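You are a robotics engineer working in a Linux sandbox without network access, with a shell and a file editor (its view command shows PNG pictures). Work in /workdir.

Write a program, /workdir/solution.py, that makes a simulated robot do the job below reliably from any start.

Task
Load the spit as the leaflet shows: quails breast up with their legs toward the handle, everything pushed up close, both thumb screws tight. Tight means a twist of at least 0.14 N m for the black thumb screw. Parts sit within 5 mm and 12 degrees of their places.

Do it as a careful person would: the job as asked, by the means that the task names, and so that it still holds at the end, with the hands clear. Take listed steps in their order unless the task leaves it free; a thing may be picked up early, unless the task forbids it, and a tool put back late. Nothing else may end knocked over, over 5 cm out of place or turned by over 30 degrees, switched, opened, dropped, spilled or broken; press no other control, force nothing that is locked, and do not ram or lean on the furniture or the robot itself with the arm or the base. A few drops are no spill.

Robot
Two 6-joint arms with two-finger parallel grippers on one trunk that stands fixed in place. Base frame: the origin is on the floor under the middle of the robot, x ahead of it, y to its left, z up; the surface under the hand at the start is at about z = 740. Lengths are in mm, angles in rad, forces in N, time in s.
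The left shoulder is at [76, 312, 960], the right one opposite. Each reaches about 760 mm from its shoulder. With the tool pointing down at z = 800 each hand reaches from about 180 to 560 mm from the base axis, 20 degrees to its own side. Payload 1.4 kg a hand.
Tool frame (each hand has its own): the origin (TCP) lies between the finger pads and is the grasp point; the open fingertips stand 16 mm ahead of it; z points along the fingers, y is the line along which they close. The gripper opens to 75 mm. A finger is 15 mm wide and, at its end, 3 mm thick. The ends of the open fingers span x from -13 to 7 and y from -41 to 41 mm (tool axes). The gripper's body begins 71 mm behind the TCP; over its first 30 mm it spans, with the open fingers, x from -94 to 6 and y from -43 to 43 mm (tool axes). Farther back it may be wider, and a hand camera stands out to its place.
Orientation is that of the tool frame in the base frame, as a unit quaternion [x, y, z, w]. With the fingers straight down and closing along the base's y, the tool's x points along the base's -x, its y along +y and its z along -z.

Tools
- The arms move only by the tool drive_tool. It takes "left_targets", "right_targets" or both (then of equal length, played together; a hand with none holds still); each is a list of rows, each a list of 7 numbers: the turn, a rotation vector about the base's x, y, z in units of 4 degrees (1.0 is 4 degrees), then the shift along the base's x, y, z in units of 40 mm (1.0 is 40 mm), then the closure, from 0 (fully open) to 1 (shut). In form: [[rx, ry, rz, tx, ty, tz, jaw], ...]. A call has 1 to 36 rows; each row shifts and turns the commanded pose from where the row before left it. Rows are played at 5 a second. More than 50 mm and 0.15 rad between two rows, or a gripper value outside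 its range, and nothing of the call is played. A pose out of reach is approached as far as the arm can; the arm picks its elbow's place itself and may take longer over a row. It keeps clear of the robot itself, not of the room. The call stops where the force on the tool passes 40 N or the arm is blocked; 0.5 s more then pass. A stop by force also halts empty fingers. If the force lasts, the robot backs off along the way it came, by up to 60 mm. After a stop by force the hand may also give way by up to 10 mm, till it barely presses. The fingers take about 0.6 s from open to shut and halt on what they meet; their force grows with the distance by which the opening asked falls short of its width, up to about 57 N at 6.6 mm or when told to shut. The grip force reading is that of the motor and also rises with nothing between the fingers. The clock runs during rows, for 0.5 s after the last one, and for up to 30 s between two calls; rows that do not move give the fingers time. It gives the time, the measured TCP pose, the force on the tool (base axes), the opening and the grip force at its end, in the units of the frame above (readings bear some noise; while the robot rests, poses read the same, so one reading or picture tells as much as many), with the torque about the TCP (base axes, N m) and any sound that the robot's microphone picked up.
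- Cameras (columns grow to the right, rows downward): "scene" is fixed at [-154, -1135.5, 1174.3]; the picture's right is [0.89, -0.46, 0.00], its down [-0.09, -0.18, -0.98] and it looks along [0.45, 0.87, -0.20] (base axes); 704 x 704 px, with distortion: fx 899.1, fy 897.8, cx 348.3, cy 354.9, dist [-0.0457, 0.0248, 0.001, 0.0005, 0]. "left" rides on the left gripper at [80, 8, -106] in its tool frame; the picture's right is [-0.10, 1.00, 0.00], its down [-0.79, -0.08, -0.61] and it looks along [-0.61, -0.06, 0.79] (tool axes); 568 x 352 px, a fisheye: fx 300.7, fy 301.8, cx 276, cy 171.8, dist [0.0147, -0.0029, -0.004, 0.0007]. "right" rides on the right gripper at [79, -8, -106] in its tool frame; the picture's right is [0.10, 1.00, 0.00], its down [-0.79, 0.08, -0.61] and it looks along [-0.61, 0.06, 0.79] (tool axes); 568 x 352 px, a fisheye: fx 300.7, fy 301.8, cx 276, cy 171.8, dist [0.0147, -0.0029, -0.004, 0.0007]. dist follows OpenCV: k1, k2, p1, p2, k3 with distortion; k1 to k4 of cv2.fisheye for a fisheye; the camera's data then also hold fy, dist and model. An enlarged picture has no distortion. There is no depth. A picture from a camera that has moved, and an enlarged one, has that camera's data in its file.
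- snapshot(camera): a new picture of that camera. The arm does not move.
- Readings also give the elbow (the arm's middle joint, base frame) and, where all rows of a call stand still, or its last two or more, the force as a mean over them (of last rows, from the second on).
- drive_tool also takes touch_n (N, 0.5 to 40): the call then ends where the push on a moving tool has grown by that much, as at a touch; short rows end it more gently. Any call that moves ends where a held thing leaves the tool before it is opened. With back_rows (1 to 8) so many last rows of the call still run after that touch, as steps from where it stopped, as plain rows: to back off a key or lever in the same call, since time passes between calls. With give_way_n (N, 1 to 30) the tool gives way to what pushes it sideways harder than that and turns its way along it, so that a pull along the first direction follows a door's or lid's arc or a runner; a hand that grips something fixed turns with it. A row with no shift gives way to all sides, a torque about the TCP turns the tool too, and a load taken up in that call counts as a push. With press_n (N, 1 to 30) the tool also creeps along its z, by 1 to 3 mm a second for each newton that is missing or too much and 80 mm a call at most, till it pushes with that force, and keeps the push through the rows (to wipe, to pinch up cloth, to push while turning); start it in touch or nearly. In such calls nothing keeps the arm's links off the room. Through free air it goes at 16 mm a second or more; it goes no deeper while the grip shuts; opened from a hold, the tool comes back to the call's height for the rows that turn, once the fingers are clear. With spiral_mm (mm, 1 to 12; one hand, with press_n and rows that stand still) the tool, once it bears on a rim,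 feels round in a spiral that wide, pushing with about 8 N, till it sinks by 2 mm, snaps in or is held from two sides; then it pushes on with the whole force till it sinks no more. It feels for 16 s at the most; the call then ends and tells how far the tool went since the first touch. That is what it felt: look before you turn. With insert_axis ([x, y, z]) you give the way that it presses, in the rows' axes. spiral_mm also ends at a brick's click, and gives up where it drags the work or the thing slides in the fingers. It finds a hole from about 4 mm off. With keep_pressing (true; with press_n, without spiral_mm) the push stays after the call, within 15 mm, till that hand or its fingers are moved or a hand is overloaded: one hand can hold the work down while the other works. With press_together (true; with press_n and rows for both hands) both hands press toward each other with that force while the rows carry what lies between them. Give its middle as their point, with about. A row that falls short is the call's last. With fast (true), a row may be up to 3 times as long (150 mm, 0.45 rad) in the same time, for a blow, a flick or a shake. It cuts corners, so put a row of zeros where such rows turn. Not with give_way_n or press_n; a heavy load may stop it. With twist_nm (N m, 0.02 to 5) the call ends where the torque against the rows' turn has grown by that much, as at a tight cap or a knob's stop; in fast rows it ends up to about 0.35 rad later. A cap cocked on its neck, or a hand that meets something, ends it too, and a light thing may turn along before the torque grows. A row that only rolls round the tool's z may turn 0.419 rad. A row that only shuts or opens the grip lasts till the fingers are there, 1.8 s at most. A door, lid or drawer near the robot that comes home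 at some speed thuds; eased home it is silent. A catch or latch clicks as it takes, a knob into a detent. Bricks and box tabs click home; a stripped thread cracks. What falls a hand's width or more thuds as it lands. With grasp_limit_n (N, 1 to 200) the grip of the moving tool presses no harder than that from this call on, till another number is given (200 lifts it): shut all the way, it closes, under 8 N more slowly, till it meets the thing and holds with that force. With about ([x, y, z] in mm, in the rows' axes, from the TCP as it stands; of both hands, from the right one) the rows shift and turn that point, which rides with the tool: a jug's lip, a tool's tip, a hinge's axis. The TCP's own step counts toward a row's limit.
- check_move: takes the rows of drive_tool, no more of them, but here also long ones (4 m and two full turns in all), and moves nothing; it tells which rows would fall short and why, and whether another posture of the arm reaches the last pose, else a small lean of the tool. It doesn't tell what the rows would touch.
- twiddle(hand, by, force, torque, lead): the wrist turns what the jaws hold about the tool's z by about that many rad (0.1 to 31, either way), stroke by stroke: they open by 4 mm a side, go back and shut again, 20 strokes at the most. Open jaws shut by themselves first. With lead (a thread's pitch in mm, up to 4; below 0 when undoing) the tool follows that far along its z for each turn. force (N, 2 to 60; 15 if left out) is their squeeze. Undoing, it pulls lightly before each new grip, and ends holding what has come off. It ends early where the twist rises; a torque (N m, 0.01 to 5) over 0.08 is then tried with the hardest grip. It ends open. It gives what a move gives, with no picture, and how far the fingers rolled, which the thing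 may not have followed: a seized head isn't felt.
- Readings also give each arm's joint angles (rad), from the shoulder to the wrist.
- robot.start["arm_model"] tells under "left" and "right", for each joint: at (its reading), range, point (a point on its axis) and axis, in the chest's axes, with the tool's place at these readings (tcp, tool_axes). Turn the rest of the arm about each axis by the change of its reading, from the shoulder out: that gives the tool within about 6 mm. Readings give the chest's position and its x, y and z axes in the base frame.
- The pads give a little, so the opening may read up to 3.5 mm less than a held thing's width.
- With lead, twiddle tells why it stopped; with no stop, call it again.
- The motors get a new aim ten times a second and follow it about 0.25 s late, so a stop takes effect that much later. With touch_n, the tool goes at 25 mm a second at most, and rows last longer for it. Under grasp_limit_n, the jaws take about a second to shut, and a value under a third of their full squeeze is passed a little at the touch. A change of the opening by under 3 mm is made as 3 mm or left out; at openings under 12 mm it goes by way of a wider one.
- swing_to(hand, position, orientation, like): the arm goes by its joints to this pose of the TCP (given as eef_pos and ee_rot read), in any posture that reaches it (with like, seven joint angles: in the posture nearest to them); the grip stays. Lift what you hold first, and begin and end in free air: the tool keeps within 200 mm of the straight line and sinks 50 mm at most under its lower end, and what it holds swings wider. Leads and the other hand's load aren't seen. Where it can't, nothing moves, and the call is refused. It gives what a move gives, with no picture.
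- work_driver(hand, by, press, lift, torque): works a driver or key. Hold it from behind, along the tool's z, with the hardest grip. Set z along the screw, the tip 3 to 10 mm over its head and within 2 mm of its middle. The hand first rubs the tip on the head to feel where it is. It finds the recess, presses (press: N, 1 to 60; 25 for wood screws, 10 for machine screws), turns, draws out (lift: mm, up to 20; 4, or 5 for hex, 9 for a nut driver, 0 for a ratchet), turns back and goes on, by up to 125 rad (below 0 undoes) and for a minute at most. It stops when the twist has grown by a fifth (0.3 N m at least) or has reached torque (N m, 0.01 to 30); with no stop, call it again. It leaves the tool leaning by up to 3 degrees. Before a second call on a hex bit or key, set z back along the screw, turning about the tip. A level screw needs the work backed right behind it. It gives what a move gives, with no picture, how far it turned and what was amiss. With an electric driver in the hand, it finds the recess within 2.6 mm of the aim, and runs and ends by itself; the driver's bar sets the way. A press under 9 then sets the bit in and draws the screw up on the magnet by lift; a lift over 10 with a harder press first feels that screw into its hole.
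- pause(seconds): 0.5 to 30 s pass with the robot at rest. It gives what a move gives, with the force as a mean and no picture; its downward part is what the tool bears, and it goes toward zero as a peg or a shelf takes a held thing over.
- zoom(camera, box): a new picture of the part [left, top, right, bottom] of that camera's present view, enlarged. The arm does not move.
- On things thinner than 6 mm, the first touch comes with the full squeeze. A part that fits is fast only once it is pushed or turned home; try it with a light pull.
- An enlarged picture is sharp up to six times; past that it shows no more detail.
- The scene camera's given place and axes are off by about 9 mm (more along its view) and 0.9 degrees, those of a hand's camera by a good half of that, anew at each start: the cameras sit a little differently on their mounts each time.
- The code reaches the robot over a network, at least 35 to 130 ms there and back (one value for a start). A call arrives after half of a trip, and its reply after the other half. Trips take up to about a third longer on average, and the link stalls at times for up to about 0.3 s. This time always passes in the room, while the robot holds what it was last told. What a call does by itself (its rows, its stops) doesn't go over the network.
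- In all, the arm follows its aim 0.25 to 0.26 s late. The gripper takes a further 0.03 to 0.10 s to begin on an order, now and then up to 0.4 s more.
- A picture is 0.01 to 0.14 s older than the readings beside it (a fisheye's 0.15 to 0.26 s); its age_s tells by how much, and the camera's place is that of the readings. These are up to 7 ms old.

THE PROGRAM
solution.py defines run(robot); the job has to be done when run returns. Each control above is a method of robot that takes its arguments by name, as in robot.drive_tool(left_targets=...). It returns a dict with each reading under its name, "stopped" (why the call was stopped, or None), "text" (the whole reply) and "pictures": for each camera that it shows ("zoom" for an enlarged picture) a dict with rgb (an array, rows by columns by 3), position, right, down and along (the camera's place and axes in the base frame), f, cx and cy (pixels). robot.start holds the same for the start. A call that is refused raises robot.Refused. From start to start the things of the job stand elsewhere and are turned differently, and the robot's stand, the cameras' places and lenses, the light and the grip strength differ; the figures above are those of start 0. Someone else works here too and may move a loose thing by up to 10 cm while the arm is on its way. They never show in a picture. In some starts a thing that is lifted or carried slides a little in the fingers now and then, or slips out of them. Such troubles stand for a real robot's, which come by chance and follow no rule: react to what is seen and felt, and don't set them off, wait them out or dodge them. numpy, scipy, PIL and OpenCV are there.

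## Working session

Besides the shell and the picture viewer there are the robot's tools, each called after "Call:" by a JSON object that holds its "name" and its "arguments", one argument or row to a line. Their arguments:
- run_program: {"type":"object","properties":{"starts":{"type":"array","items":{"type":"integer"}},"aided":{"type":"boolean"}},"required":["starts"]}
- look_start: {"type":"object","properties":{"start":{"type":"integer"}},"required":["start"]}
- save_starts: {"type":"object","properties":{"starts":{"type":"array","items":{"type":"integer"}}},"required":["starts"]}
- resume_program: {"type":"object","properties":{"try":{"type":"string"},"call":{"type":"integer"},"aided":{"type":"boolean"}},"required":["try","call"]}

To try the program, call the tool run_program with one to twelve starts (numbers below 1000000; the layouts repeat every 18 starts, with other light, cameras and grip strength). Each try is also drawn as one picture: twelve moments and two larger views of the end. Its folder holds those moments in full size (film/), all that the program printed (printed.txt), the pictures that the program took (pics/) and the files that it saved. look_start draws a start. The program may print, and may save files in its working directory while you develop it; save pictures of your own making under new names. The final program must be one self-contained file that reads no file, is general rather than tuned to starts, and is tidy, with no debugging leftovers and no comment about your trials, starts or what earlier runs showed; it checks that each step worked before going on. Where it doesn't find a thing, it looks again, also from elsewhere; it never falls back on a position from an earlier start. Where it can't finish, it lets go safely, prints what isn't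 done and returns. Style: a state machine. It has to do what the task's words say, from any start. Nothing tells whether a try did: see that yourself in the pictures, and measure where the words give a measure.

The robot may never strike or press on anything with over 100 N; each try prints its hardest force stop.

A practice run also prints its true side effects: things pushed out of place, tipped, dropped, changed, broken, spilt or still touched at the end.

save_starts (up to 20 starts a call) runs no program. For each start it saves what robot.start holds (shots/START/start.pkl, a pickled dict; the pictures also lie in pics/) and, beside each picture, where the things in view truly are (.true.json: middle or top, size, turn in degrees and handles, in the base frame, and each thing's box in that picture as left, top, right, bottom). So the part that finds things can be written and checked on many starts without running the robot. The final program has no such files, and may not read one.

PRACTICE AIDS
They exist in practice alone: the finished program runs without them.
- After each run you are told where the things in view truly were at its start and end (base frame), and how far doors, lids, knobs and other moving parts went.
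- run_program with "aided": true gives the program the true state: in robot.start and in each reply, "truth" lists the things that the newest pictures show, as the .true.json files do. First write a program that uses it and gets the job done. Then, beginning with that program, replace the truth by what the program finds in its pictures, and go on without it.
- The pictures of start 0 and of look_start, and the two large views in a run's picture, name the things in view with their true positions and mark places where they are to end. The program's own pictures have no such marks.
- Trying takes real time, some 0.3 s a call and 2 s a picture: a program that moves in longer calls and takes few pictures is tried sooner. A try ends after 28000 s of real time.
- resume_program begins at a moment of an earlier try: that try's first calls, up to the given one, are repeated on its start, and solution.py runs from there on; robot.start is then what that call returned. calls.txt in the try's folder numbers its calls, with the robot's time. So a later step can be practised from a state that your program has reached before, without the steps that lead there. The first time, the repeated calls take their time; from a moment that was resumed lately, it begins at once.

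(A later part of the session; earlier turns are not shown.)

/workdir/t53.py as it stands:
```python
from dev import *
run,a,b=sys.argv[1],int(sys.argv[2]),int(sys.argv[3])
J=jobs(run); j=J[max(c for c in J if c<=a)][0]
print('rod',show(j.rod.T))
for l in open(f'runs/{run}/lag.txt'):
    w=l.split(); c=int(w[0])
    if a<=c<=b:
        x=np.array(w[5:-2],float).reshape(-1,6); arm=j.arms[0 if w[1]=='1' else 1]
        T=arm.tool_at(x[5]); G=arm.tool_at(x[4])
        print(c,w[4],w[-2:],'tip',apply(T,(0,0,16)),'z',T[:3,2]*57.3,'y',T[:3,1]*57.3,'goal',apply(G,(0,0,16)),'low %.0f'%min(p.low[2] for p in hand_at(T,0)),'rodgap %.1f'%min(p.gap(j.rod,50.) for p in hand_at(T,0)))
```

Call:
{"name": "run_program", "arguments": {
  "starts": [71,50,66,54,67,51,81,38,40,44,47,52],
  "aided": true
}}

```text
start 71: the program ran to its end; ended at 3511 s after 1915 calls; force stops 0; side effects: none; picture: runs/055_start71/film.png
truly, at the start (base frame, mm): brass spit bearing middle [509.0, 253.0, 755.0], turned -152.0 degrees; end fork middle [592.0, 327.0, 756.0], turned 14.0 degrees; raw quail middle [426.0, -194.0, 771.0], turned -80.0 degrees; double fork middle [673.0, 79.0, 751.0], turned 180.0 degrees; raw quail middle [438.0, -319.0, 771.0], turned -89.0 degrees; double fork middle [428.0, 58.0, 751.0], turned 31.0 degrees; raw quail middle [452.0, -444.0, 771.0], turned -81.0 degrees; end fork middle [619.0, -15.0, 756.0], turned -43.0 degrees; wooden spit handle middle [634.0, -146.0, 753.0], turned 101.0 degrees; black thumb screw middle [421.0, 379.0, 753.0], turned 164.0 degrees; black thumb screw middle [404.0, 270.0, 769.0], turned 130.0 degrees; thumb screw holder middle [407.0, 242.0, 749.0], turned -83.0 degrees; steel quail tray middle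 [438.0, -318.0, 747.0], turned -84.0 degrees
truly, at the end (base frame, mm): brass spit bearing middle [591.0, 178.0, 819.0], turned 90.0 degrees; end fork middle [590.0, -161.0, 824.0], turned 90.0 degrees; raw quail middle [592.0, -12.0, 824.0], turned -89.0 degrees; double fork middle [589.0, 42.0, 819.0], turned 91.0 degrees; raw quail middle [589.0, 96.0, 824.0], turned -89.0 degrees; double fork middle [590.0, -66.0, 819.0], turned -90.0 degrees; raw quail middle [591.0, -120.0, 824.0], turned -90.0 degrees; end fork middle [589.0, 136.0, 824.0], turned -93.0 degrees; wooden spit handle middle [590.0, -240.0, 819.0], turned -90.0 degrees; black thumb screw middle [590.0, -178.0, 852.0], turned -118.0 degrees; black thumb screw middle [590.0, 154.0, 852.0], turned 134.0 degrees; steel quail tray middle [438.0, -318.0, 747.0], turned -84.0 degrees; thumb screw holder middle [407.0, 242.0, 749.0], turned -83.0 degrees
loaded 9 screws 2

start 50: the program ran to its end; ended at 4367 s after 2629 calls; force stops 0; side effects: none; picture: runs/055_start50/film.png
truly, at the start (base frame, mm): brass spit bearing middle [490.0, 141.0, 755.0], turned 12.0 degrees; end fork middle [505.0, 480.0, 756.0], turned 143.0 degrees; raw quail middle [418.0, -193.0, 771.0], turned -68.0 degrees; double fork middle [400.0, 87.0, 751.0], turned -53.0 degrees; raw quail middle [455.0, -313.0, 771.0], turned -77.0 degrees; double fork middle [635.0, 104.0, 751.0], turned -159.0 degrees; raw quail middle [494.0, -433.0, 771.0], turned -69.0 degrees; end fork middle [623.0, 27.0, 756.0], turned 118.0 degrees; wooden spit handle middle [696.0, -381.0, 753.0], turned 57.0 degrees; black thumb screw middle [384.0, 417.0, 753.0], turned -171.0 degrees; black thumb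 screw middle [498.0, 193.0, 753.0], turned 154.0 degrees; thumb screw holder middle [390.0, 315.0, 749.0], turned -90.0 degrees; steel quail tray middle [455.0, -312.0, 747.0], turned -72.0 degrees
truly, at the end (base frame, mm): brass spit bearing middle [591.0, 228.0, 819.0], turned -90.0 degrees; end fork middle [505.0, 480.0, 756.0], turned 143.0 degrees; raw quail middle [430.0, -238.0, 771.0], turned -89.0 degrees; double fork middle [591.0, 93.0, 819.0], turned -90.0 degrees; raw quail middle [591.0, 147.0, 824.0], turned -92.0 degrees; double fork middle [572.0, -169.0, 780.0], turned 3.0 degrees; raw quail middle [593.0, 39.0, 824.0], turned -89.0 degrees; end fork middle [591.0, 187.0, 824.0], turned -90.0 degrees; wooden spit handle middle [696.0, -381.0, 753.0], turned 57.0 degrees; black thumb screw middle [384.0, 417.0, 753.0], turned -171.0 degrees; black thumb screw middle [498.0, 193.0, 753.0], turned 154.0 degrees; steel quail tray middle [455.0, -312.0, 747.0], turned -72.0 degrees; leaflet middle [901.0, -21.0, 873.0], turned -93.0 degrees; thumb screw holder middle [390.0, 315.0, 749.0], turned -90.0 degrees
Trouble in state mount: the quail has slipped out of the right hand
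Trouble in state mount: the double fork has slipped out of the right hand
Trouble in state search: the double fork is not on the rod
Trouble in state search: the double fork is not on the rod
Trouble in state search: the double fork is not on the rod
Trouble in state search: the double fork is not on the rod
Trouble in state search: the double fork is not on the rod
Trouble in state search: the double fork is not on the rod
Trouble in state search: the double fork is not on the rod
Trouble in state search: the double fork is not on the rod
Trouble in state search: the double fork is not on the rod
Trouble in state search: the double fork is not on the rod
Trouble in state search: the double fork is not on the rod
cut off
loaded 5 screws 0

start 66: the program ran to its end; ended at 3290 s after 1899 calls; force stops 0; side effects: none; picture: runs/055_start66/film.png
truly, at the start (base frame, mm): brass spit bearing middle [506.0, 151.0, 755.0], turned 102.0 degrees; end fork middle [508.0, 498.0, 756.0], turned -66.0 degrees; raw quail middle [455.0, -22.0, 771.0], turned -88.0 degrees; double fork middle [519.0, 404.0, 751.0], turned 70.0 degrees; raw quail middle [450.0, -148.0, 771.0], turned -97.0 degrees; double fork middle [609.0, 7.0, 751.0], turned 75.0 degrees; raw quail middle [447.0, -274.0, 771.0], turned -89.0 degrees; end fork middle [513.0, 284.0, 756.0], turned -137.0 degrees; wooden spit handle middle [599.0, -263.0, 753.0], turned -115.0 degrees; black thumb screw middle [430.0, 486.0, 753.0], turned -51.0 degrees; black thumb screw middle [470.0, 108.0, 749.0], turned -64.0 degrees; thumb screw holder middle [440.0, 415.0, 749.0], turned -90.0 degrees; steel quail tray middle [451.0, -147.0, 747.0], turned -92.0 degrees
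truly, at the end (base frame, mm): brass spit bearing middle [640.0, 328.0, 819.0], turned 90.0 degrees; end fork middle [641.0, -11.0, 824.0], turned 87.0 degrees; raw quail middle [642.0, 30.0, 824.0], turned -89.0 degrees; double fork middle [640.0, 84.0, 819.0], turned -89.0 degrees; raw quail middle [638.0, 138.0, 824.0], turned -90.0 degrees; double fork middle [639.0, 192.0, 819.0], turned 90.0 degrees; raw quail middle [639.0, 246.0, 824.0], turned -89.0 degrees; end fork middle [639.0, 287.0, 824.0], turned -93.0 degrees; wooden spit handle middle [640.0, -91.0, 819.0], turned -89.0 degrees; black thumb screw middle [640.0, 304.0, 852.0], turned 145.0 degrees; black thumb screw middle [640.0, -28.0, 852.0], turned 105.0 degrees; thumb screw holder middle [440.0, 415.0, 749.0], turned -90.0 degrees
Trouble in state mount: the bearing has slipped out of the right hand
Trouble in state mount: the double fork has slipped out of the right hand
loaded 9 screws 2

start 54: the program ran to its end; ended at 3357 s after 1962 calls; force stops 0; side effects: none; picture: runs/055_start54/film.png
truly, at the start (base frame, mm): brass spit bearing middle [511.0, 169.0, 755.0], turned 16.0 degrees; end fork middle [451.0, 513.0, 756.0], turned 167.0 degrees; raw quail middle [371.0, 22.0, 771.0], turned -87.0 degrees; double fork middle [498.0, 107.0, 751.0], turned -167.0 degrees; raw quail middle [367.0, -104.0, 771.0], turned -96.0 degrees; double fork middle [611.0, 239.0, 751.0], turned 86.0 degrees; raw quail middle [365.0, -230.0, 771.0], turned -88.0 degrees; end fork middle [319.0, 260.0, 756.0], turned 17.0 degrees; wooden spit handle middle [510.0, -325.0, 753.0], turned 177.0 degrees; black thumb screw middle [380.0, 168.0, 753.0], turned 109.0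 degrees; black thumb screw middle [410.0, 574.0, 753.0], turned 107.0 degrees; thumb screw holder middle [340.0, 415.0, 749.0], turned -90.0 degrees; steel quail tray middle [367.0, -103.0, 747.0], turned -91.0 degrees
truly, at the end (base frame, mm): end fork middle [541.0, -11.0, 824.0], turned 87.0 degrees; raw quail middle [540.0, 138.0, 824.0], turned -91.0 degrees; double fork middle [539.0, 192.0, 819.0], turned -91.0 degrees; raw quail middle [539.0, 246.0, 824.0], turned -91.0 degrees; double fork middle [541.0, 84.0, 819.0], turned 90.0 degrees; raw quail middle [542.0, 30.0, 824.0], turned -90.0 degrees; wooden spit handle middle [540.0, -91.0, 819.0], turned -91.0 degrees; black thumb screw middle [540.0, 304.0, 852.0], turned 78.0 degrees; black thumb screw middle [540.0, -29.0, 852.0], turned -164.0 degrees; thumb screw holder middle [340.0, 415.0, 749.0], turned -90.0 degrees
Trouble in state mount: the quail has slipped out of the right hand
Trouble in state fetch: the handle has slipped out of the right hand
Trouble in state mount: the handle does not go onto the rod
loaded 9 screws 2

start 67: the program ran to its end; ended at 3496 s after 1964 calls; force stops 0; side effects: none; picture: runs/055_start67/film.png
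truly, at the start (base frame, mm): brass spit bearing middle [421.0, 322.0, 755.0], turned 66.0 degrees; end fork middle [570.0, 466.0, 756.0], turned 5.0 degrees; raw quail middle [449.0, 18.0, 771.0], turned -85.0 degrees; double fork middle [471.0, 243.0, 751.0], turned -90.0 degrees; raw quail middle [450.0, -108.0, 771.0], turned -94.0 degrees; double fork middle [625.0, 145.0, 751.0], turned 59.0 degrees; raw quail middle [452.0, -234.0, 771.0], turned -86.0 degrees; end fork middle [417.0, 509.0, 756.0], turned -174.0 degrees; wooden spit handle middle [429.0, -375.0, 753.0], turned -20.0 degrees; black thumb screw middle [322.0, 503.0, 753.0], turned -58.0 degrees; black thumb screw middle [383.0, 213.0, 753.0], turned 180.0 degrees; thumb screw holder middle [390.0, 415.0, 749.0], turned -90.0 degrees; steel quail tray middle [450.0, -107.0, 747.0], turned -89.0 degrees
truly, at the end (base frame, mm): brass spit bearing middle [590.0, 328.0, 819.0], turned -90.0 degrees; end fork middle [589.0, 287.0, 824.0], turned -92.0 degrees; raw quail middle [589.0, 246.0, 824.0], turned -89.0 degrees; double fork middle [591.0, 84.0, 819.0], turned -90.0 degrees; raw quail middle [590.0, 138.0, 824.0], turned -90.0 degrees; double fork middle [589.0, 192.0, 819.0], turned 90.0 degrees; raw quail middle [592.0, 30.0, 824.0], turned -90.0 degrees; end fork middle [590.0, -13.0, 824.0], turned 88.0 degrees; wooden spit handle middle [590.0, -92.0, 819.0], turned -91.0 degrees; black thumb screw middle [590.0, -30.0, 852.0], turned 160.0 degrees; black thumb screw middle [590.0, 304.0, 852.0], turned -156.0 degrees; thumb screw holder middle [390.0, 415.0, 749.0], turned -90.0 degrees
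loaded 9 screws 2

start 51: the program ran to its end; ended at 2466 s after 1378 calls; force stops 0; side effects: none; picture: runs/055_start51/film.png
truly, at the start (base frame, mm): brass spit bearing middle [277.0, 310.0, 755.0], turned -146.0 degrees; end fork middle [563.0, 69.0, 756.0], turned -96.0 degrees; raw quail middle [298.0, -24.0, 771.0], turned -87.0 degrees; double fork middle [390.0, 478.0, 751.0], turned -6.0 degrees; raw quail middle [294.0, -150.0, 771.0], turned -96.0 degrees; double fork middle [383.0, 268.0, 751.0], turned -175.0 degrees; raw quail middle [292.0, -276.0, 771.0], turned -88.0 degrees; end fork middle [464.0, 106.0, 756.0], turned -34.0 degrees; wooden spit handle middle [481.0, -214.0, 753.0], turned -20.0 degrees; black thumb screw middle [321.0, 362.0, 753.0], turned -6.0 degrees; black thumb screw middle [580.0, 185.0, 753.0], turned -88.0 degrees; thumb screw holder middle [290.0, 415.0, 749.0], turned -90.0 degrees; steel quail tray middle [295.0, -149.0, 747.0], turned -91.0 degrees
truly, at the end (base frame, mm): brass spit bearing middle [491.0, 328.0, 819.0], turned -90.0 degrees; end fork middle [491.0, -12.0, 824.0], turned 87.0 degrees; raw quail middle [491.0, 29.0, 824.0], turned -90.0 degrees; double fork middle [490.0, 83.0, 819.0], turned -90.0 degrees; raw quail middle [490.0, 137.0, 824.0], turned -91.0 degrees; double fork middle [490.0, 191.0, 819.0], turned 90.0 degrees; raw quail middle [489.0, 245.0, 824.0], turned -89.0 degrees; end fork middle [489.0, 286.0, 824.0], turned -93.0 degrees; wooden spit handle middle [490.0, -92.0, 819.0], turned -91.0 degrees; black thumb screw middle [490.0, -29.0, 852.0], turned 62.0 degrees; black thumb screw middle [490.0, 304.0, 852.0], turned 129.0 degrees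; thumb screw holder middle [290.0, 415.0, 749.0], turned -90.0 degrees
loaded 9 screws 2

start 81: the program ran to its end; ended at 2989 s after 1690 calls; force stops 0; side effects: none; picture: runs/055_start81/film.png
truly, at the start (base frame, mm): brass spit bearing middle [363.0, 66.0, 755.0], turned 86.0 degrees; end fork middle [503.0, -185.0, 756.0], turned -62.0 degrees; raw quail middle [363.0, -245.0, 771.0], turned -87.0 degrees; double fork middle [493.0, 97.0, 751.0], turned -68.0 degrees; raw quail middle [360.0, -370.0, 771.0], turned -96.0 degrees; double fork middle [583.0, 13.0, 751.0], turned -133.0 degrees; raw quail middle [358.0, -496.0, 771.0], turned -88.0 degrees; end fork middle [415.0, -23.0, 756.0], turned -160.0 degrees; wooden spit handle middle [626.0, -557.0, 753.0], turned 158.0 degrees; black thumb screw middle [427.0, 238.0, 749.0], turned -107.0 degrees; black thumb screw middle [499.0, 191.0, 762.0], turned -64.0 degrees; thumb screw holder middle [340.0, 215.0, 749.0], turned -90.0 degrees; steel quail tray middle [361.0, -370.0, 747.0], turned -91.0 degrees
truly, at the end (base frame, mm): brass spit bearing middle [540.0, 128.0, 819.0], turned 90.0 degrees; end fork middle [541.0, -212.0, 824.0], turned 86.0 degrees; raw quail middle [541.0, -171.0, 824.0], turned -90.0 degrees; double fork middle [540.0, -117.0, 819.0], turned -90.0 degrees; raw quail middle [541.0, -63.0, 824.0], turned -90.0 degrees; double fork middle [539.0, -8.0, 819.0], turned 91.0 degrees; raw quail middle [539.0, 46.0, 824.0], turned -89.0 degrees; end fork middle [539.0, 86.0, 824.0], turned -94.0 degrees; wooden spit handle middle [540.0, -292.0, 819.0], turned -90.0 degrees; black thumb screw middle [540.0, 104.0, 852.0], turned -3.0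 degrees; black thumb screw middle [540.0, -230.0, 852.0], turned 155.0 degrees; steel quail tray middle [360.0, -370.0, 747.0], turned -91.0 degrees; thumb screw holder middle [340.0, 215.0, 749.0], turned -90.0 degrees
loaded 9 screws 2

start 38: the program ran to its end; ended at 3042 s after 1811 calls; force stops 0; side effects: none; picture: runs/055_start38/film.png
truly, at the start (base frame, mm): brass spit bearing middle [452.0, 380.0, 755.0], turned 149.0 degrees; end fork middle [557.0, 70.0, 756.0], turned -85.0 degrees; raw quail middle [389.0, -39.0, 771.0], turned -85.0 degrees; double fork middle [542.0, 157.0, 751.0], turned 26.0 degrees; raw quail middle [390.0, -165.0, 771.0], turned -94.0 degrees; double fork middle [525.0, -54.0, 751.0], turned -31.0 degrees; raw quail middle [392.0, -291.0, 771.0], turned -86.0 degrees; end fork middle [693.0, 451.0, 756.0], turned 79.0 degrees; wooden spit handle middle [592.0, -299.0, 753.0], turned -84.0 degrees; black thumb screw middle [358.0, 119.0, 753.0], turned 114.0 degrees; black thumb screw middle [491.0, 222.0, 749.0], turned -22.0 degrees; steel quail tray middle [390.0, -164.0, 747.0], turned -89.0 degrees; thumb screw holder middle [390.0, 365.0, 749.0], turned -90.0 degrees
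truly, at the end (base frame, mm): brass spit bearing middle [590.0, 278.0, 819.0], turned -90.0 degrees; end fork middle [589.0, 237.0, 824.0], turned -93.0 degrees; raw quail middle [590.0, 88.0, 824.0], turned -91.0 degrees; double fork middle [591.0, 34.0, 819.0], turned 90.0 degrees; raw quail middle [592.0, -20.0, 824.0], turned -90.0 degrees; double fork middle [590.0, 142.0, 819.0], turned -91.0 degrees; raw quail middle [589.0, 196.0, 824.0], turned -91.0 degrees; end fork middle [590.0, -61.0, 824.0], turned 89.0 degrees; wooden spit handle middle [590.0, -140.0, 819.0], turned -90.0 degrees; black thumb screw middle [590.0, 254.0, 852.0], turned 134.0 degrees; black thumb screw middle [590.0, -78.0, 852.0], turned -100.0 degrees; thumb screw holder middle [390.0, 365.0, 749.0], turned -90.0 degrees
Trouble in state close_up: the handle is not seen on the rod
loaded 9 screws 2

start 40: the program ran to its end; ended at 2759 s after 1585 calls; force stops 0; side effects: none; picture: runs/055_start40/film.png
truly, at the start (base frame, mm): brass spit bearing middle [522.0, 335.0, 755.0], turned 71.0 degrees; end fork middle [586.0, 396.0, 756.0], turned -109.0 degrees; raw quail middle [451.0, -35.0, 771.0], turned -89.0 degrees; double fork middle [541.0, 231.0, 751.0], turned -177.0 degrees; raw quail middle [444.0, -161.0, 771.0], turned -98.0 degrees; double fork middle [316.0, 176.0, 751.0], turned -25.0 degrees; raw quail middle [439.0, -287.0, 771.0], turned -90.0 degrees; end fork middle [415.0, 335.0, 756.0], turned -60.0 degrees; wooden spit handle middle [321.0, -194.0, 753.0], turned 103.0 degrees; black thumb screw middle [429.0, 183.0, 749.0], turned -7.0 degrees; black thumb screw middle [322.0, 373.0, 753.0], turned -62.0 degrees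; thumb screw holder middle [290.0, 465.0, 749.0], turned -90.0 degrees; steel quail tray middle [445.0, -160.0, 747.0], turned -93.0 degrees
truly, at the end (base frame, mm): brass spit bearing middle [490.0, 378.0, 819.0], turned 90.0 degrees; end fork middle [491.0, 39.0, 824.0], turned 86.0 degrees; raw quail middle [489.0, 296.0, 824.0], turned -90.0 degrees; double fork middle [490.0, 134.0, 819.0], turned 90.0 degrees; raw quail middle [492.0, 80.0, 824.0], turned -90.0 degrees; double fork middle [489.0, 242.0, 819.0], turned -90.0 degrees; raw quail middle [489.0, 188.0, 824.0], turned -90.0 degrees; end fork middle [489.0, 337.0, 824.0], turned -93.0 degrees; wooden spit handle middle [490.0, -41.0, 819.0], turned -91.0 degrees; black thumb screw middle [490.0, 354.0, 852.0], turned 152.0 degrees; black thumb screw middle [490.0, 21.0, 852.0], turned 128.0 degrees; thumb screw holder middle [290.0, 465.0, 749.0], turned -90.0 degrees
loaded 9 screws 2

start 44: the program ran to its end; ended at 3412 s after 1980 calls; force stops 0; side effects: none; picture: runs/055_start44/film.png
truly, at the start (base frame, mm): brass spit bearing middle [452.0, 221.0, 755.0], turned -68.0 degrees; end fork middle [330.0, 176.0, 756.0], turned -19.0 degrees; raw quail middle [350.0, -38.0, 771.0], turned -81.0 degrees; double fork middle [463.0, 439.0, 751.0], turned -178.0 degrees; raw quail middle [359.0, -163.0, 771.0], turned -90.0 degrees; double fork middle [534.0, 233.0, 751.0], turned -103.0 degrees; raw quail middle [370.0, -289.0, 771.0], turned -82.0 degrees; end fork middle [464.0, 107.0, 756.0], turned -149.0 degrees; wooden spit handle middle [518.0, -45.0, 753.0], turned 45.0 degrees; black thumb screw middle [392.0, 358.0, 753.0], turned -89.0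 degrees; black thumb screw middle [425.0, 310.0, 753.0], turned 173.0 degrees; steel quail tray middle [359.0, -162.0, 747.0], turned -85.0 degrees; thumb screw holder middle [340.0, 415.0, 749.0], turned -90.0 degrees
truly, at the end (base frame, mm): brass spit bearing middle [541.0, 328.0, 819.0], turned -90.0 degrees; raw quail middle [540.0, 138.0, 824.0], turned -91.0 degrees; double fork middle [541.0, 84.0, 819.0], turned -90.0 degrees; raw quail middle [541.0, 30.0, 824.0], turned -90.0 degrees; double fork middle [539.0, 192.0, 819.0], turned 89.0 degrees; raw quail middle [539.0, 246.0, 824.0], turned -91.0 degrees; end fork middle [541.0, -11.0, 824.0], turned 86.0 degrees; wooden spit handle middle [540.0, -91.0, 819.0], turned -90.0 degrees; black thumb screw middle [540.0, -28.0, 852.0], turned -177.0 degrees; black thumb screw middle [540.0, 304.0, 852.0], turned 178.0 degrees
Trouble in state clear: the fingers did not get hold of the double fork
Trouble in state fetch: the bearing is not where it was
loaded 9 screws 2

start 47: the program ran to its end; ended at 2962 s after 1717 calls; force stops 0; side effects: none; picture: runs/055_start47/film.png
truly, at the start (base frame, mm): brass spit bearing middle [441.0, 413.0, 755.0], turned -8.0 degrees; end fork middle [434.0, 40.0, 756.0], turned -154.0 degrees; raw quail middle [383.0, -126.0, 771.0], turned -83.0 degrees; double fork middle [631.0, 108.0, 751.0], turned -79.0 degrees; raw quail middle [388.0, -252.0, 771.0], turned -92.0 degrees; double fork middle [552.0, 243.0, 751.0], turned -135.0 degrees; raw quail middle [395.0, -378.0, 771.0], turned -84.0 degrees; end fork middle [617.0, 490.0, 756.0], turned -10.0 degrees; wooden spit handle middle [499.0, -347.0, 753.0], turned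 94.0 degrees; black thumb screw middle [408.0, 179.0, 749.0], turned 35.0 degrees; black thumb screw middle [338.0, 79.0, 753.0], turned 39.0 degrees; thumb screw holder middle [340.0, 365.0, 749.0], turned -90.0 degrees; steel quail tray middle [389.0, -251.0, 747.0], turned -87.0 degrees
truly, at the end (base frame, mm): brass spit bearing middle [541.0, 278.0, 819.0], turned -90.0 degrees; end fork middle [539.0, 236.0, 824.0], turned -93.0 degrees; raw quail middle [542.0, 88.0, 824.0], turned -89.0 degrees; double fork middle [540.0, 34.0, 819.0], turned -90.0 degrees; raw quail middle [542.0, -20.0, 824.0], turned -90.0 degrees; double fork middle [540.0, 142.0, 819.0], turned 91.0 degrees; raw quail middle [539.0, 196.0, 824.0], turned -91.0 degrees; end fork middle [541.0, -62.0, 824.0], turned 88.0 degrees; wooden spit handle middle [540.0, -143.0, 819.0], turned -91.0 degrees; black thumb screw middle [540.0, 254.0, 852.0], turned 159.0 degrees; black thumb screw middle [540.0, -79.0, 852.0], turned -154.0 degrees; thumb screw holder middle [340.0, 365.0, 749.0], turned -90.0 degrees; steel quail tray middle [389.0, -251.0, 747.0], turned -87.0 degrees
Trouble in state fetch: the quail sits askew in the fingers
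Trouble in state recover: the quail has slipped out of the right hand
Trouble in state fetch: the screw has slipped out of the left hand
loaded 9 screws 2

start 52: the program ran to its end; ended at 3145 s after 1829 calls; force stops 0; side effects: none; picture: runs/055_start52/film.png
truly, at the start (base frame, mm): brass spit bearing middle [425.0, 405.0, 755.0], turned 41.0 degrees; end fork middle [335.0, 478.0, 756.0], turned 148.0 degrees; raw quail middle [461.0, -32.0, 771.0], turned -86.0 degrees; double fork middle [581.0, 174.0, 751.0], turned 112.0 degrees; raw quail middle [460.0, -158.0, 771.0], turned -95.0 degrees; double fork middle [585.0, -15.0, 751.0], turned 107.0 degrees; raw quail middle [460.0, -284.0, 771.0], turned -87.0 degrees; end fork middle [470.0, 462.0, 756.0], turned 164.0 degrees; wooden spit handle middle [553.0, -439.0, 753.0], turned 81.0 degrees; black thumb screw middle [516.0, 394.0, 762.0], turned 68.0 degrees; black thumb screw middle [419.0, 152.0, 753.0], turned 85.0 degrees; steel quail tray middle [460.0, -157.0, 747.0], turned -90.0 degrees; thumb screw holder middle [340.0, 365.0, 749.0], turned -90.0 degrees
truly, at the end (base frame, mm): brass spit bearing middle [540.0, 278.0, 819.0], turned 89.0 degrees; end fork middle [539.0, 237.0, 824.0], turned -93.0 degrees; raw quail middle [541.0, -20.0, 824.0], turned -89.0 degrees; raw quail middle [541.0, 88.0, 824.0], turned -90.0 degrees; double fork middle [541.0, 34.0, 819.0], turned 90.0 degrees; raw quail middle [539.0, 196.0, 824.0], turned -90.0 degrees; end fork middle [540.0, -61.0, 824.0], turned 88.0 degrees; wooden spit handle middle [539.0, -140.0, 819.0], turned -90.0 degrees; black thumb screw middle [540.0, 254.0, 852.0], turned 99.0 degrees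; black thumb screw middle [540.0, -78.0, 852.0], turned 130.0 degrees; thumb screw holder middle [340.0, 365.0, 749.0], turned -90.0 degrees
loaded 9 screws 2
```

```bash
cd /workdir; grep -n "TROUBLE" runs/055_start50/log.txt | head -20 | cut -c1-200; ls runs/055_start50/film; ./TQ 055 | tail -30
```

```text
49: 194 TROUBLE Missing the end fork is not where it was ['_run_module_as_main', '_run_code', '<module>', 'clear', 'transfer', 'observe']
298: 768 TROUBLE Missing the quail has slipped out of the right hand ['mount', 'thread', 'go', 'travel', 'followed', 'follow']
303: 782 TROUBLE Missing the quail is not where it was ['_run_module_as_main', '_run_code', '<module>', 'recover', 'observe']
380: 920 TROUBLE Missing the double fork has slipped out of the right hand ['mount', 'thread', 'go', 'travel', 'followed', 'follow']
384: 934 TROUBLE Missing the double fork is not where it was ['_run_module_as_main', '_run_code', '<module>', 'recover', 'observe']
426:1119 TROUBLE Trouble the left hand finds no place to look from ['<module>', 'search', 'look_again', 'take_stock', 'close_views', 'viewpoint']
427:1119 TROUBLE Trouble the left hand finds no place to look from ['<module>', 'search', 'look_again', 'take_stock', 'close_views', 'viewpoint']
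434:1144 TROUBLE Missing the double fork is not seen on the rod ['_run_code', '<module>', 'search', 'seek_on_rod', 'measure_on_rod']
438:1150 TROUBLE Missing the double fork is not seen on the rod ['_run_code', '<module>', 'search', 'seek_on_rod', 'measure_on_rod']
442:1156 TROUBLE Missing the double fork is not seen on the rod ['_run_code', '<module>', 'search', 'seek_on_rod', 'measure_on_rod']
443:1156 TROUBLE Missing the double fork is not on the rod ['_run_module_as_main', '_run_code', '<module>', 'search', 'seek_on_rod']
454:1275 TROUBLE Trouble the left hand finds no place to look from ['<module>', 'search', 'look_again', 'take_stock', 'close_views', 'viewpoint']
460:1300 TROUBLE Missing the double fork is not seen on the rod ['_run_code', '<module>', 'search', 'seek_on_rod', 'measure_on_rod']
464:1306 TROUBLE Missing the double fork is not seen on the rod ['_run_code', '<module>', 'search', 'seek_on_rod', 'measure_on_rod']
468:1312 TROUBLE Missing the double fork is not seen on the rod ['_run_code', '<module>', 'search', 'seek_on_rod', 'measure_on_rod']
469:1312 TROUBLE Missing the double fork is not on the rod ['_run_module_as_main', '_run_code', '<module>', 'search', 'seek_on_rod']
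479:1424 TROUBLE Trouble the left hand finds no place to look from ['<module>', 'search', 'look_again', 'take_stock', 'close_views', 'viewpoint']
486:1450 TROUBLE Missing the double fork is not seen on the rod ['_run_code', '<module>', 'search', 'seek_on_rod', 'measure_on_rod']
490:1456 TROUBLE Missing the double fork is not seen on the rod ['_run_code', '<module>', 'search', 'seek_on_rod', 'measure_on_rod']
494:1462 TROUBLE Missing the double fork is not seen on the rod ['_run_code', '<module>', 'search', 'seek_on_rod', 'measure_on_rod']
00_0s.png
01_73s.png
02_203s.png
03_409s.png
04_793s.png
05_1085s.png
06_1487s.png
07_2044s.png
08_2797s.png
09_3266s.png
10_3814s.png
11_4367s.png
055_start38: |l -3 1 3 1 3 0 0 3 3 1 5 2 2 1 3 0 0 -5*(93) 5*(2) |r 2 1 3 1 4 3 2 5 3 3 2 2 4 1 2 3 3 6 2 8*(85) 1*(20) |r -3*(17) 20(44) 1*(16)
055_start40: |l 6 2 2 2 4 4 2 6 5 -1 2 5 5 13 -4*(10) 4 3*(9) |l 5 -1 5 4 5 6 3 6 8 8 1 5 6 3 3 5 -3*(31) 39(44)
055_start44: |l 1 2 -3 4 8 6 4 4 1 -1 3 4 -1 25(155) 32(42) |r 2 3 7 -2 1 5 2 5 3 4 6 0 4 5 1 0 2 20(124) 2*(18) 9*(12) |r -4 |r 25(122) 15*(14)
055_start47: |l 3 0 8 2 4 4 -3 1 3 2 3 3 5 27(156) 12 7 8 -2 -7*(28) 18(44) 0*(29) |r 3 5 4 2 2 9 5 6 1 1 3 7 4 4 7 6 1*(86) 10*(22)
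055_start51: |l 2 2 2 1 -3 1 2 4 7 1 6 5 2 17(156) -5*(6) 3*(4) |r 1 5 6 8 5 5 4 4 4 2 6 2 7 7 4 5 1*(43) 13*(28)
055_start52: |l 2 5 -1 4 0 3 2 7 4 4 2 1 -1 -3*(124) 27(43) |r 9 2 5 5 2 4 -1 3 7 4 5 4 0 2 7 0 -4*(74) 28(44)
055_start54: |l 6 3 3 3 0 1 5 0 4 1 4 6 5 -5*(152) 4*(19) |r 1 2 2 2 5 1 1 0 -2 1 -4 6 1 6 3 -1 1 21(123) -5*(14) -4*(7) |r -7 |r -3*(119) 20(44) 2*(3)
055_start66: |l -3 -1 1 -4 1 -1 1 -4 -1 0 -1 -1 2 0 0 0 1 -12*(93) 23(44) 27(45) |r 3 -3 -2 -4 1 -3 2 1 1 6 -3 5 -3 -1 -1 -2 -1 -5 0 -5 1 0 -2 2 22*(68) 33*(10) |r -4 |r 20(89) 18(89) 5*(9) 33*(9)
055_start67: |l 1 2 2 1 1 -2 -3 6 4 0 5 4 -1 -1 1 1 0*(64) 27(44) |r 4 -2 -1 -1 -7 4 -6 0 0 0 3 -2 5 3 -3 2 1 21(124) 7 12 7 8 10 -4*(12) 34(45) |r -3 |r 1*(120) 21*(10)
055_start71: |l 3 0 1 2 0 2 1 2 1 3 0 2 -2 1 0 1 -1 1*(111) 36(43) |r -2 6 8 -2 4 1 4 6 4 3 5 0 7 4 -1 3 22(135) -2*(8) 0*(7) |r -9 |r -6*(116) 12*(12)
055_start81: |l -1 1 3 -2 4 1 1 1 0 0 4 4 2 6 3 -1 -5*(29) 38(43) |r 4 4 7 7 8 5 6 4 11 8 6 2 4 5 23(144) -6*(8) 22(44) 23(44) 9 -2*(5) -4*(7)
```

View /workdir/runs/055_start50/film.png

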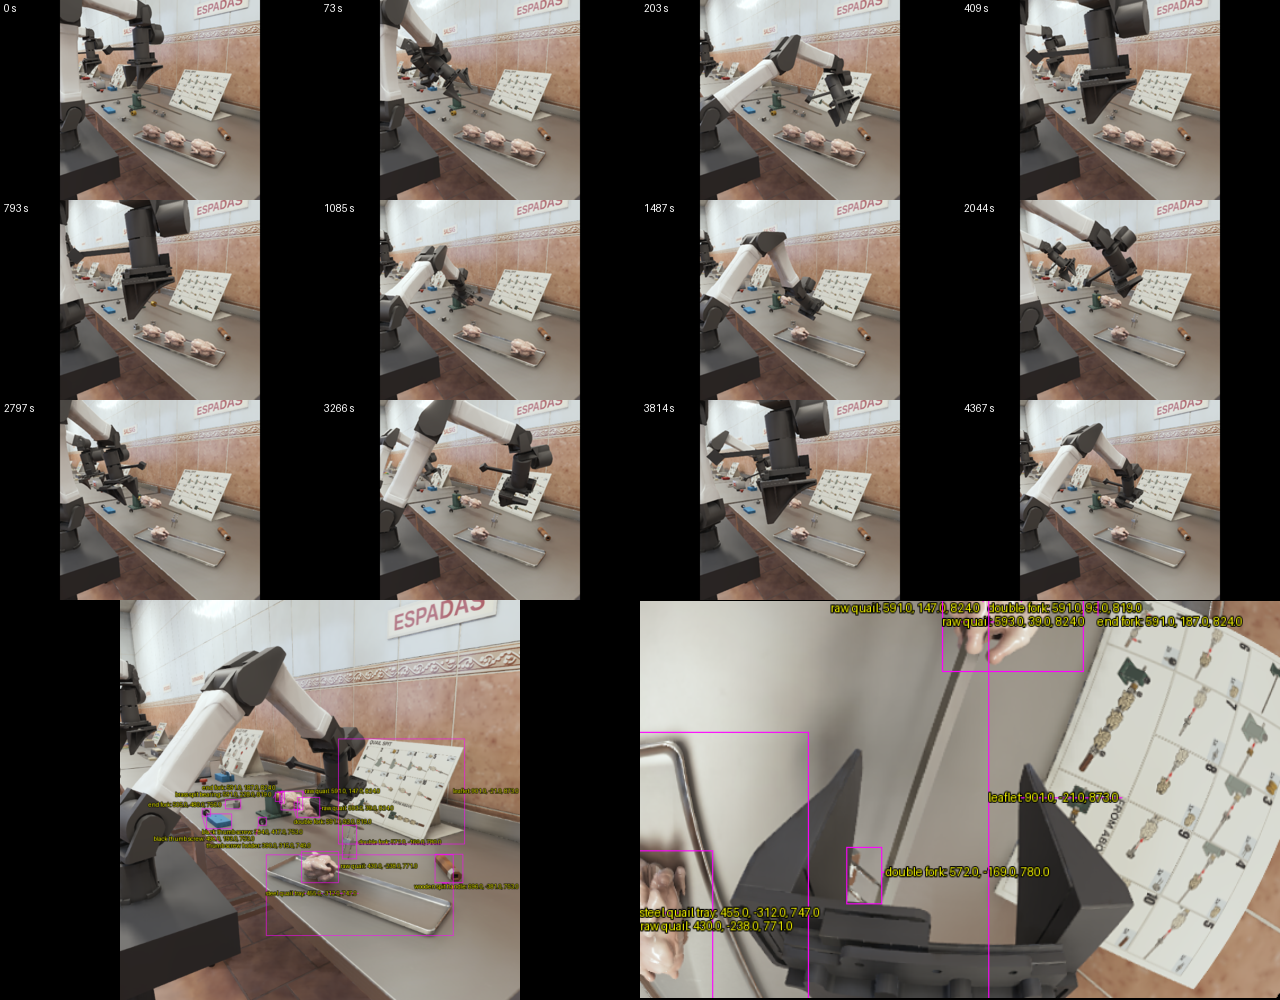

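```bash
cd /workdir && ./S 055 50 895 1160 190; cat mp.py; ls runs/055_start50/pics | awk -F_ '$1>=0' | wc -l; timeout 100 python t53.py 055_start50 912 922; sed -n 912,925p runs/055_start50/calls.txt
```

```text
 896   on rod quail [200.2 1.8 -0.7] x[57.3 1.2 0.1] z[-0.1 -0.0 57.3] roll 0 TRUE [593, 39, 824] y-89 t0
 896   on rod double fork [146.5 -0.1 -0.1] x[-57.2 3.2 0.1] z[0.1 -0.1 57.3] roll -0 TRUE [591, 93, 819] y-90 t0
 896   on rod quail [200.2 1.8 -0.7] x[57.3 1.2 0.1] z[-0.1 -0.0 57.3] roll 0 TRUE [593, 39, 824] y-89 t0
 897 STATE clear double fork
 897 STATE fetch double fork
 904   observe double fork 0.69 [507.5 -59.4 753.1] y62.9 r[-0.4 -0.1 0.9] d[-0.0 -0.3 1.1] TRUE [510, -60, 751] y-117 t0
 908   last_look double fork 0.73 [508.6 -57.7 751.5] y63.7 r[0.1 -0.1 0.9] d[1.6 0.1 -0.4] TRUE [510, -60, 751] y-117 t0
 914   took right double fork 13.3 [-0.0 13.9 19.3] x[-0.0 49.1 -29.5] z[0.0 -29.5 -49.1]
 917   check_hold double fork 0.81 [505.3 -60.0 770.0] y64.1 r[0.9 0.1 0.4] d[-0.2 -0.2 -0.3] TRUE [507, -63, 769] y-116 t1
 918 STATE mount double fork
 919 !! drive_tool {'stopped': 'stopped in row 12 (right hand): the held thing left the tool'}
 920 TROUBLE Missing the double fork has slipped out of the right hand ['mount', 'thread', 'go', 'travel', 'followed', 'follow']
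 920 STATE recover double fork
 934   observe double fork 0.06 [560.5 -260.9 754.5] y94.5 r[-0.1 0.1 6.2] d[2.5 2.0 3.5] TRUE [572, -169, 780] y3 t108
 934 TROUBLE Missing the double fork is not where it was 'recover', 'observe']
 949   identify 3 [668.0 -364.0] 1 0.43 double fork [677.5 -365.2 758.3] x[-30.4 -48.6 -0.1] z[0.5 -0.4 57.3] TRUE [572, -169, 780] y3 t108
 949   identify 3 [656.0 -384.0] 1 0.43 double fork [671.3 -367.3 766.0] x[-31.0 -48.2 -0.0] z[-46.7 30.1 14.3] TRUE [572, -169, 780] y3 t108
 949   identify 3 [626.0 -154.0] 1 0.19 double fork [645.2 -152.0 757.1] x[-55.2 -15.2 -1.2] z[-15.3 55.2 1.9] TRUE [572, -169, 780] y3 t108
 949   identify 3 [664.0 -146.0] 1 0.19 double fork [633.8 -139.1 761.8] x[53.7 20.1 -0.1] z[0.2 -0.1 57.3] TRUE [572, -169, 780] y3 t108
 949   identify 3 [464.0 -386.0] 1 0.38 double fork [434.8 -410.3 755.0] x[15.3 -55.1 -2.8] z[-55.2 -15.2 -2.6] TRUE [572, -169, 780] y3 t108
 949   identify 3 [472.0 -236.0] 1 0.00 double fork [484.6 -226.9 744.0] x[-15.0 55.3 -2.4] z[55.0 14.6 -7.1] TRUE [572, -169, 780] y3 t108
 949   identify 3 [462.0 -364.0] 1 0.41 double fork [425.7 -373.2 758.5] x[-13.9 55.4 4.6] z[55.6 13.7 3.0] TRUE [572, -169, 780] y3 t108
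 949   identify 3 [462.0 -180.0] 1 0.50 double fork [469.5 -180.8 744.7] x[-16.7 54.8 0.6] z[54.6 16.7 -4.6] TRUE [572, -169, 780] y3 t108
 958   identify 3 [469.5 -180.8] 2 0.49 double fork [470.8 -182.3 745.3] x[16.7 -54.8 1.2] z[-54.7 -16.5 4.3] TRUE [572, -169, 780] y3 t108
 958   is_there double fork 0.46 [468.3 -177.7 744.5] y-73.1 r[-0.6 0.0 0.2] d[-5.1 -0.8 0.9] TRUE [572, -169, 780] y3 t108
 958   is_there double fork 0.49 [471.7 -183.6 744.4] y-72.9 r[0.1 0.1 0.6] d[1.5 -0.9 -0.6] TRUE [572, -169, 780] y3 t108
 958   is_there double fork 0.50 [468.6 -177.9 745.7] y-73.0 r[-3.0 0.1 -0.5] d[-4.9 0.5 0.8] TRUE [572, -169, 780] y3 t108
 967   identify 3 [671.3 -367.3] 2 0.00 double fork [679.3 -377.9 747.9] x[-30.6 -48.4 -2.0] z[-48.2 30.7 -3.7] TRUE [572, -169, 780] y3 t108
 976   identify 3 [425.7 -373.2] 2 0.46 double fork [419.8 -380.9 746.3] x[18.0 -54.4 -1.8] z[-53.7 -17.5 -9.7] TRUE [572, -169, 780] y3 t108
 976   is_there double fork 0.58 [420.8 -384.1 746.2] y-71.7 r[-0.5 -0.0 0.1] d[3.4 -0.0 0.1] TRUE [572, -169, 780] y3 t108
 976   is_there double fork 0.53 [420.4 -378.4 744.2] y-72.2 r[3.1 -0.2 1.8] d[-2.1 -2.4 -1.0] TRUE [572, -169, 780] y3 t108
 976   is_there double fork 0.55 [421.2 -384.2 746.0] y-72.1 r[3.0 -0.2 1.4] d[3.6 -0.3 -0.3] TRUE [572, -169, 780] y3 t108
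 985   identify 3 [464.0 -386.0] 2 0.21 end fork [439.7 -402.1 754.9] x[-21.7 53.0 -0.6] z[-0.5 0.4 57.3] TRUE [591, 187, 824] y-90 t0
 994   identify 3 [664.0 -146.0] 2 0.06 end fork [646.9 -143.5 748.7] x[-0.3 -57.3 0.1] z[0.0 0.1 57.3] TRUE [591, 187, 824] y-90 t0
1003   identify 3 [626.0 -154.0] 2 0.19 double fork [606.9 -147.4 764.2] x[0.0 57.3 -0.2] z[-0.0 0.2 57.3] TRUE [572, -169, 780] y3 t108
1012   identify 3 [472.0 -236.0] 2 0.44 double fork [485.7 -231.8 745.5] x[-15.2 55.1 -3.8] z[55.1 14.8 -5.4] TRUE [572, -169, 780] y3 t108
1013 STATE search double fork
1105   identify 7 [562.0 262.0] 1 0.59 double fork [549.6 283.4 742.0] x[-0.3 57.3 0.3] z[-0.3 -0.3 57.3] TRUE [591, 93, 819] y-90 t0
1105   identify 7 [790.0 36.0] 1 0.55 double fork [801.6 40.5 753.4] x[-2.4 -57.2 -0.3] z[4.5 -0.5 57.1] TRUE [591, 93, 819] y-90 t0
1105   identify 7 [434.0 -130.0] 1 0.43 double fork [459.6 -156.5 745.9] x[-16.0 54.9 -3.8] z[54.6 15.3 -8.2] TRUE [572, -169, 780] y3 t108
1105   identify 7 [794.0 134.0] 1 0.47 double fork [809.5 145.5 751.1] x[1.7 57.3 0.6] z[53.4 -1.8 20.7] TRUE [591, 93, 819] y-90 t0
1116   identify 3 [549.6 283.4] 2 0.33 double fork [549.7 285.9 750.5] x[-0.2 57.3 0.5] z[-0.2 -0.5 57.3] TRUE [591, 93, 819] y-90 t0
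1129   identify 3 [459.6 -156.5] 2 0.00 double fork [466.8 -166.5 741.8] x[17.9 -54.4 0.9] z[-54.3 -17.8 3.6] TRUE [572, -169, 780] y3 t108
1138   identify 3 [572.0 -158.0] 2 0.19 end fork [573.0 -168.3 749.6] x[2.4 -57.2 -1.7] z[-0.0 -1.7 57.3] TRUE [591, 187, 824] y-90 t0
1144 TROUBLE Missing the double fork is not seen on the rod ['_run_code', '<module>', 'search', 'seek_on_rod', 'measure_on_rod']
1150 TROUBLE Missing the double fork is not seen on the rod ['_run_code', '<module>', 'search', 'seek_on_rod', 'measure_on_rod']
1156 TROUBLE Missing the double fork is not seen on the rod ['_run_code', '<module>', 'search', 'seek_on_rod', 'measure_on_rod']
1156 TROUBLE Missing the double fork is not on the rod 'search', 'seek_on_rod']
1157 STATE recover double fork
1157 STATE search double fork
import cv2,sys,glob,os,numpy as np
def raw(run):
    folder='/workdir/runs/'+run
    pics=sorted(glob.glob(folder+'/pics/*.png'),key=lambda f:int(os.path.basename(f).split('_')[0])); pics=[f for f in pics if not os.path.basename(f).startswith('000')]
    calls=[int(l.split()[0]) for l in open(folder+'/calls.txt') if 'zoom' in l or 'snapshot' in l]; return dict(zip(calls[::-1],pics[::-1]))
if __name__=='__main__':
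    ims=[]; S=int(os.environ.get('S',450))
    for a in sys.argv[1:]:
        run,*calls=a.split(':'); m=raw(run)
        for c in calls:
            c=max(k for k in m if k<=int(c)); im=cv2.imread(m[c]); h,w=im.shape[:2]
            if w>1.2*h: im=im[:,(w-h)//2:(w+h)//2]
            t=cv2.resize(im,(S,S),interpolation=cv2.INTER_AREA); cv2.putText(t,f'{run[-3:]} {c}',(5,20),0,.6,(0,255,255),2); ims.append(t)
    n=min(len(ims),int(os.environ.get('N',4))); ims+=[ims[0]*0]*(-len(ims)%n)
    cv2.imwrite('/workdir/v/a.png',np.vstack([np.hstack(ims[i:i+n]) for i in range(0,len(ims),n)]))
1560
rod [588.3 238.4 823.6] x[  0.  -57.3  -0.6] z[ 0.  -0.6 57.3]
912 1 ['settle', 'g'] tip [502.4 -56.2 756.3] z [ 26.8 -13.4 -48.8] y [25.5 51.3 -0.1] goal [503.6 -55.2 756.6] low 753 rodgap 30.3
913 1 ['settle', 'g'] tip [502.6 -56.1 756.4] z [ 26.8 -13.4 -48.8] y [25.5 51.3 -0.1] goal [503.6 -55.4 756.6] low 753 rodgap 30.4
915 5 ['glide', 'glide_toward'] tip [499.4 -58.1 775.3] z [ 26.2 -13.8 -49.1] y [25.5 51.3 -0.8] goal [502.6 -56.1 780.4] low 772 rodgap 40.7
912 1587.2 s drive_tool
913 1588.2 s drive_tool
914 1589.8 s drive_tool
915 1591.6 s drive_tool
916 1592.7 s pause
917 1592.8 s zoom
918 1593.9 s pause
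919 1597.4 s drive_tool
920 1599.0 s pause
921 1599.8 s swing_to
922 1600.6 s swing_to
923 1601.6 s drive_tool
924 1603.6 s drive_tool
925 1604.8 s drive_tool
```

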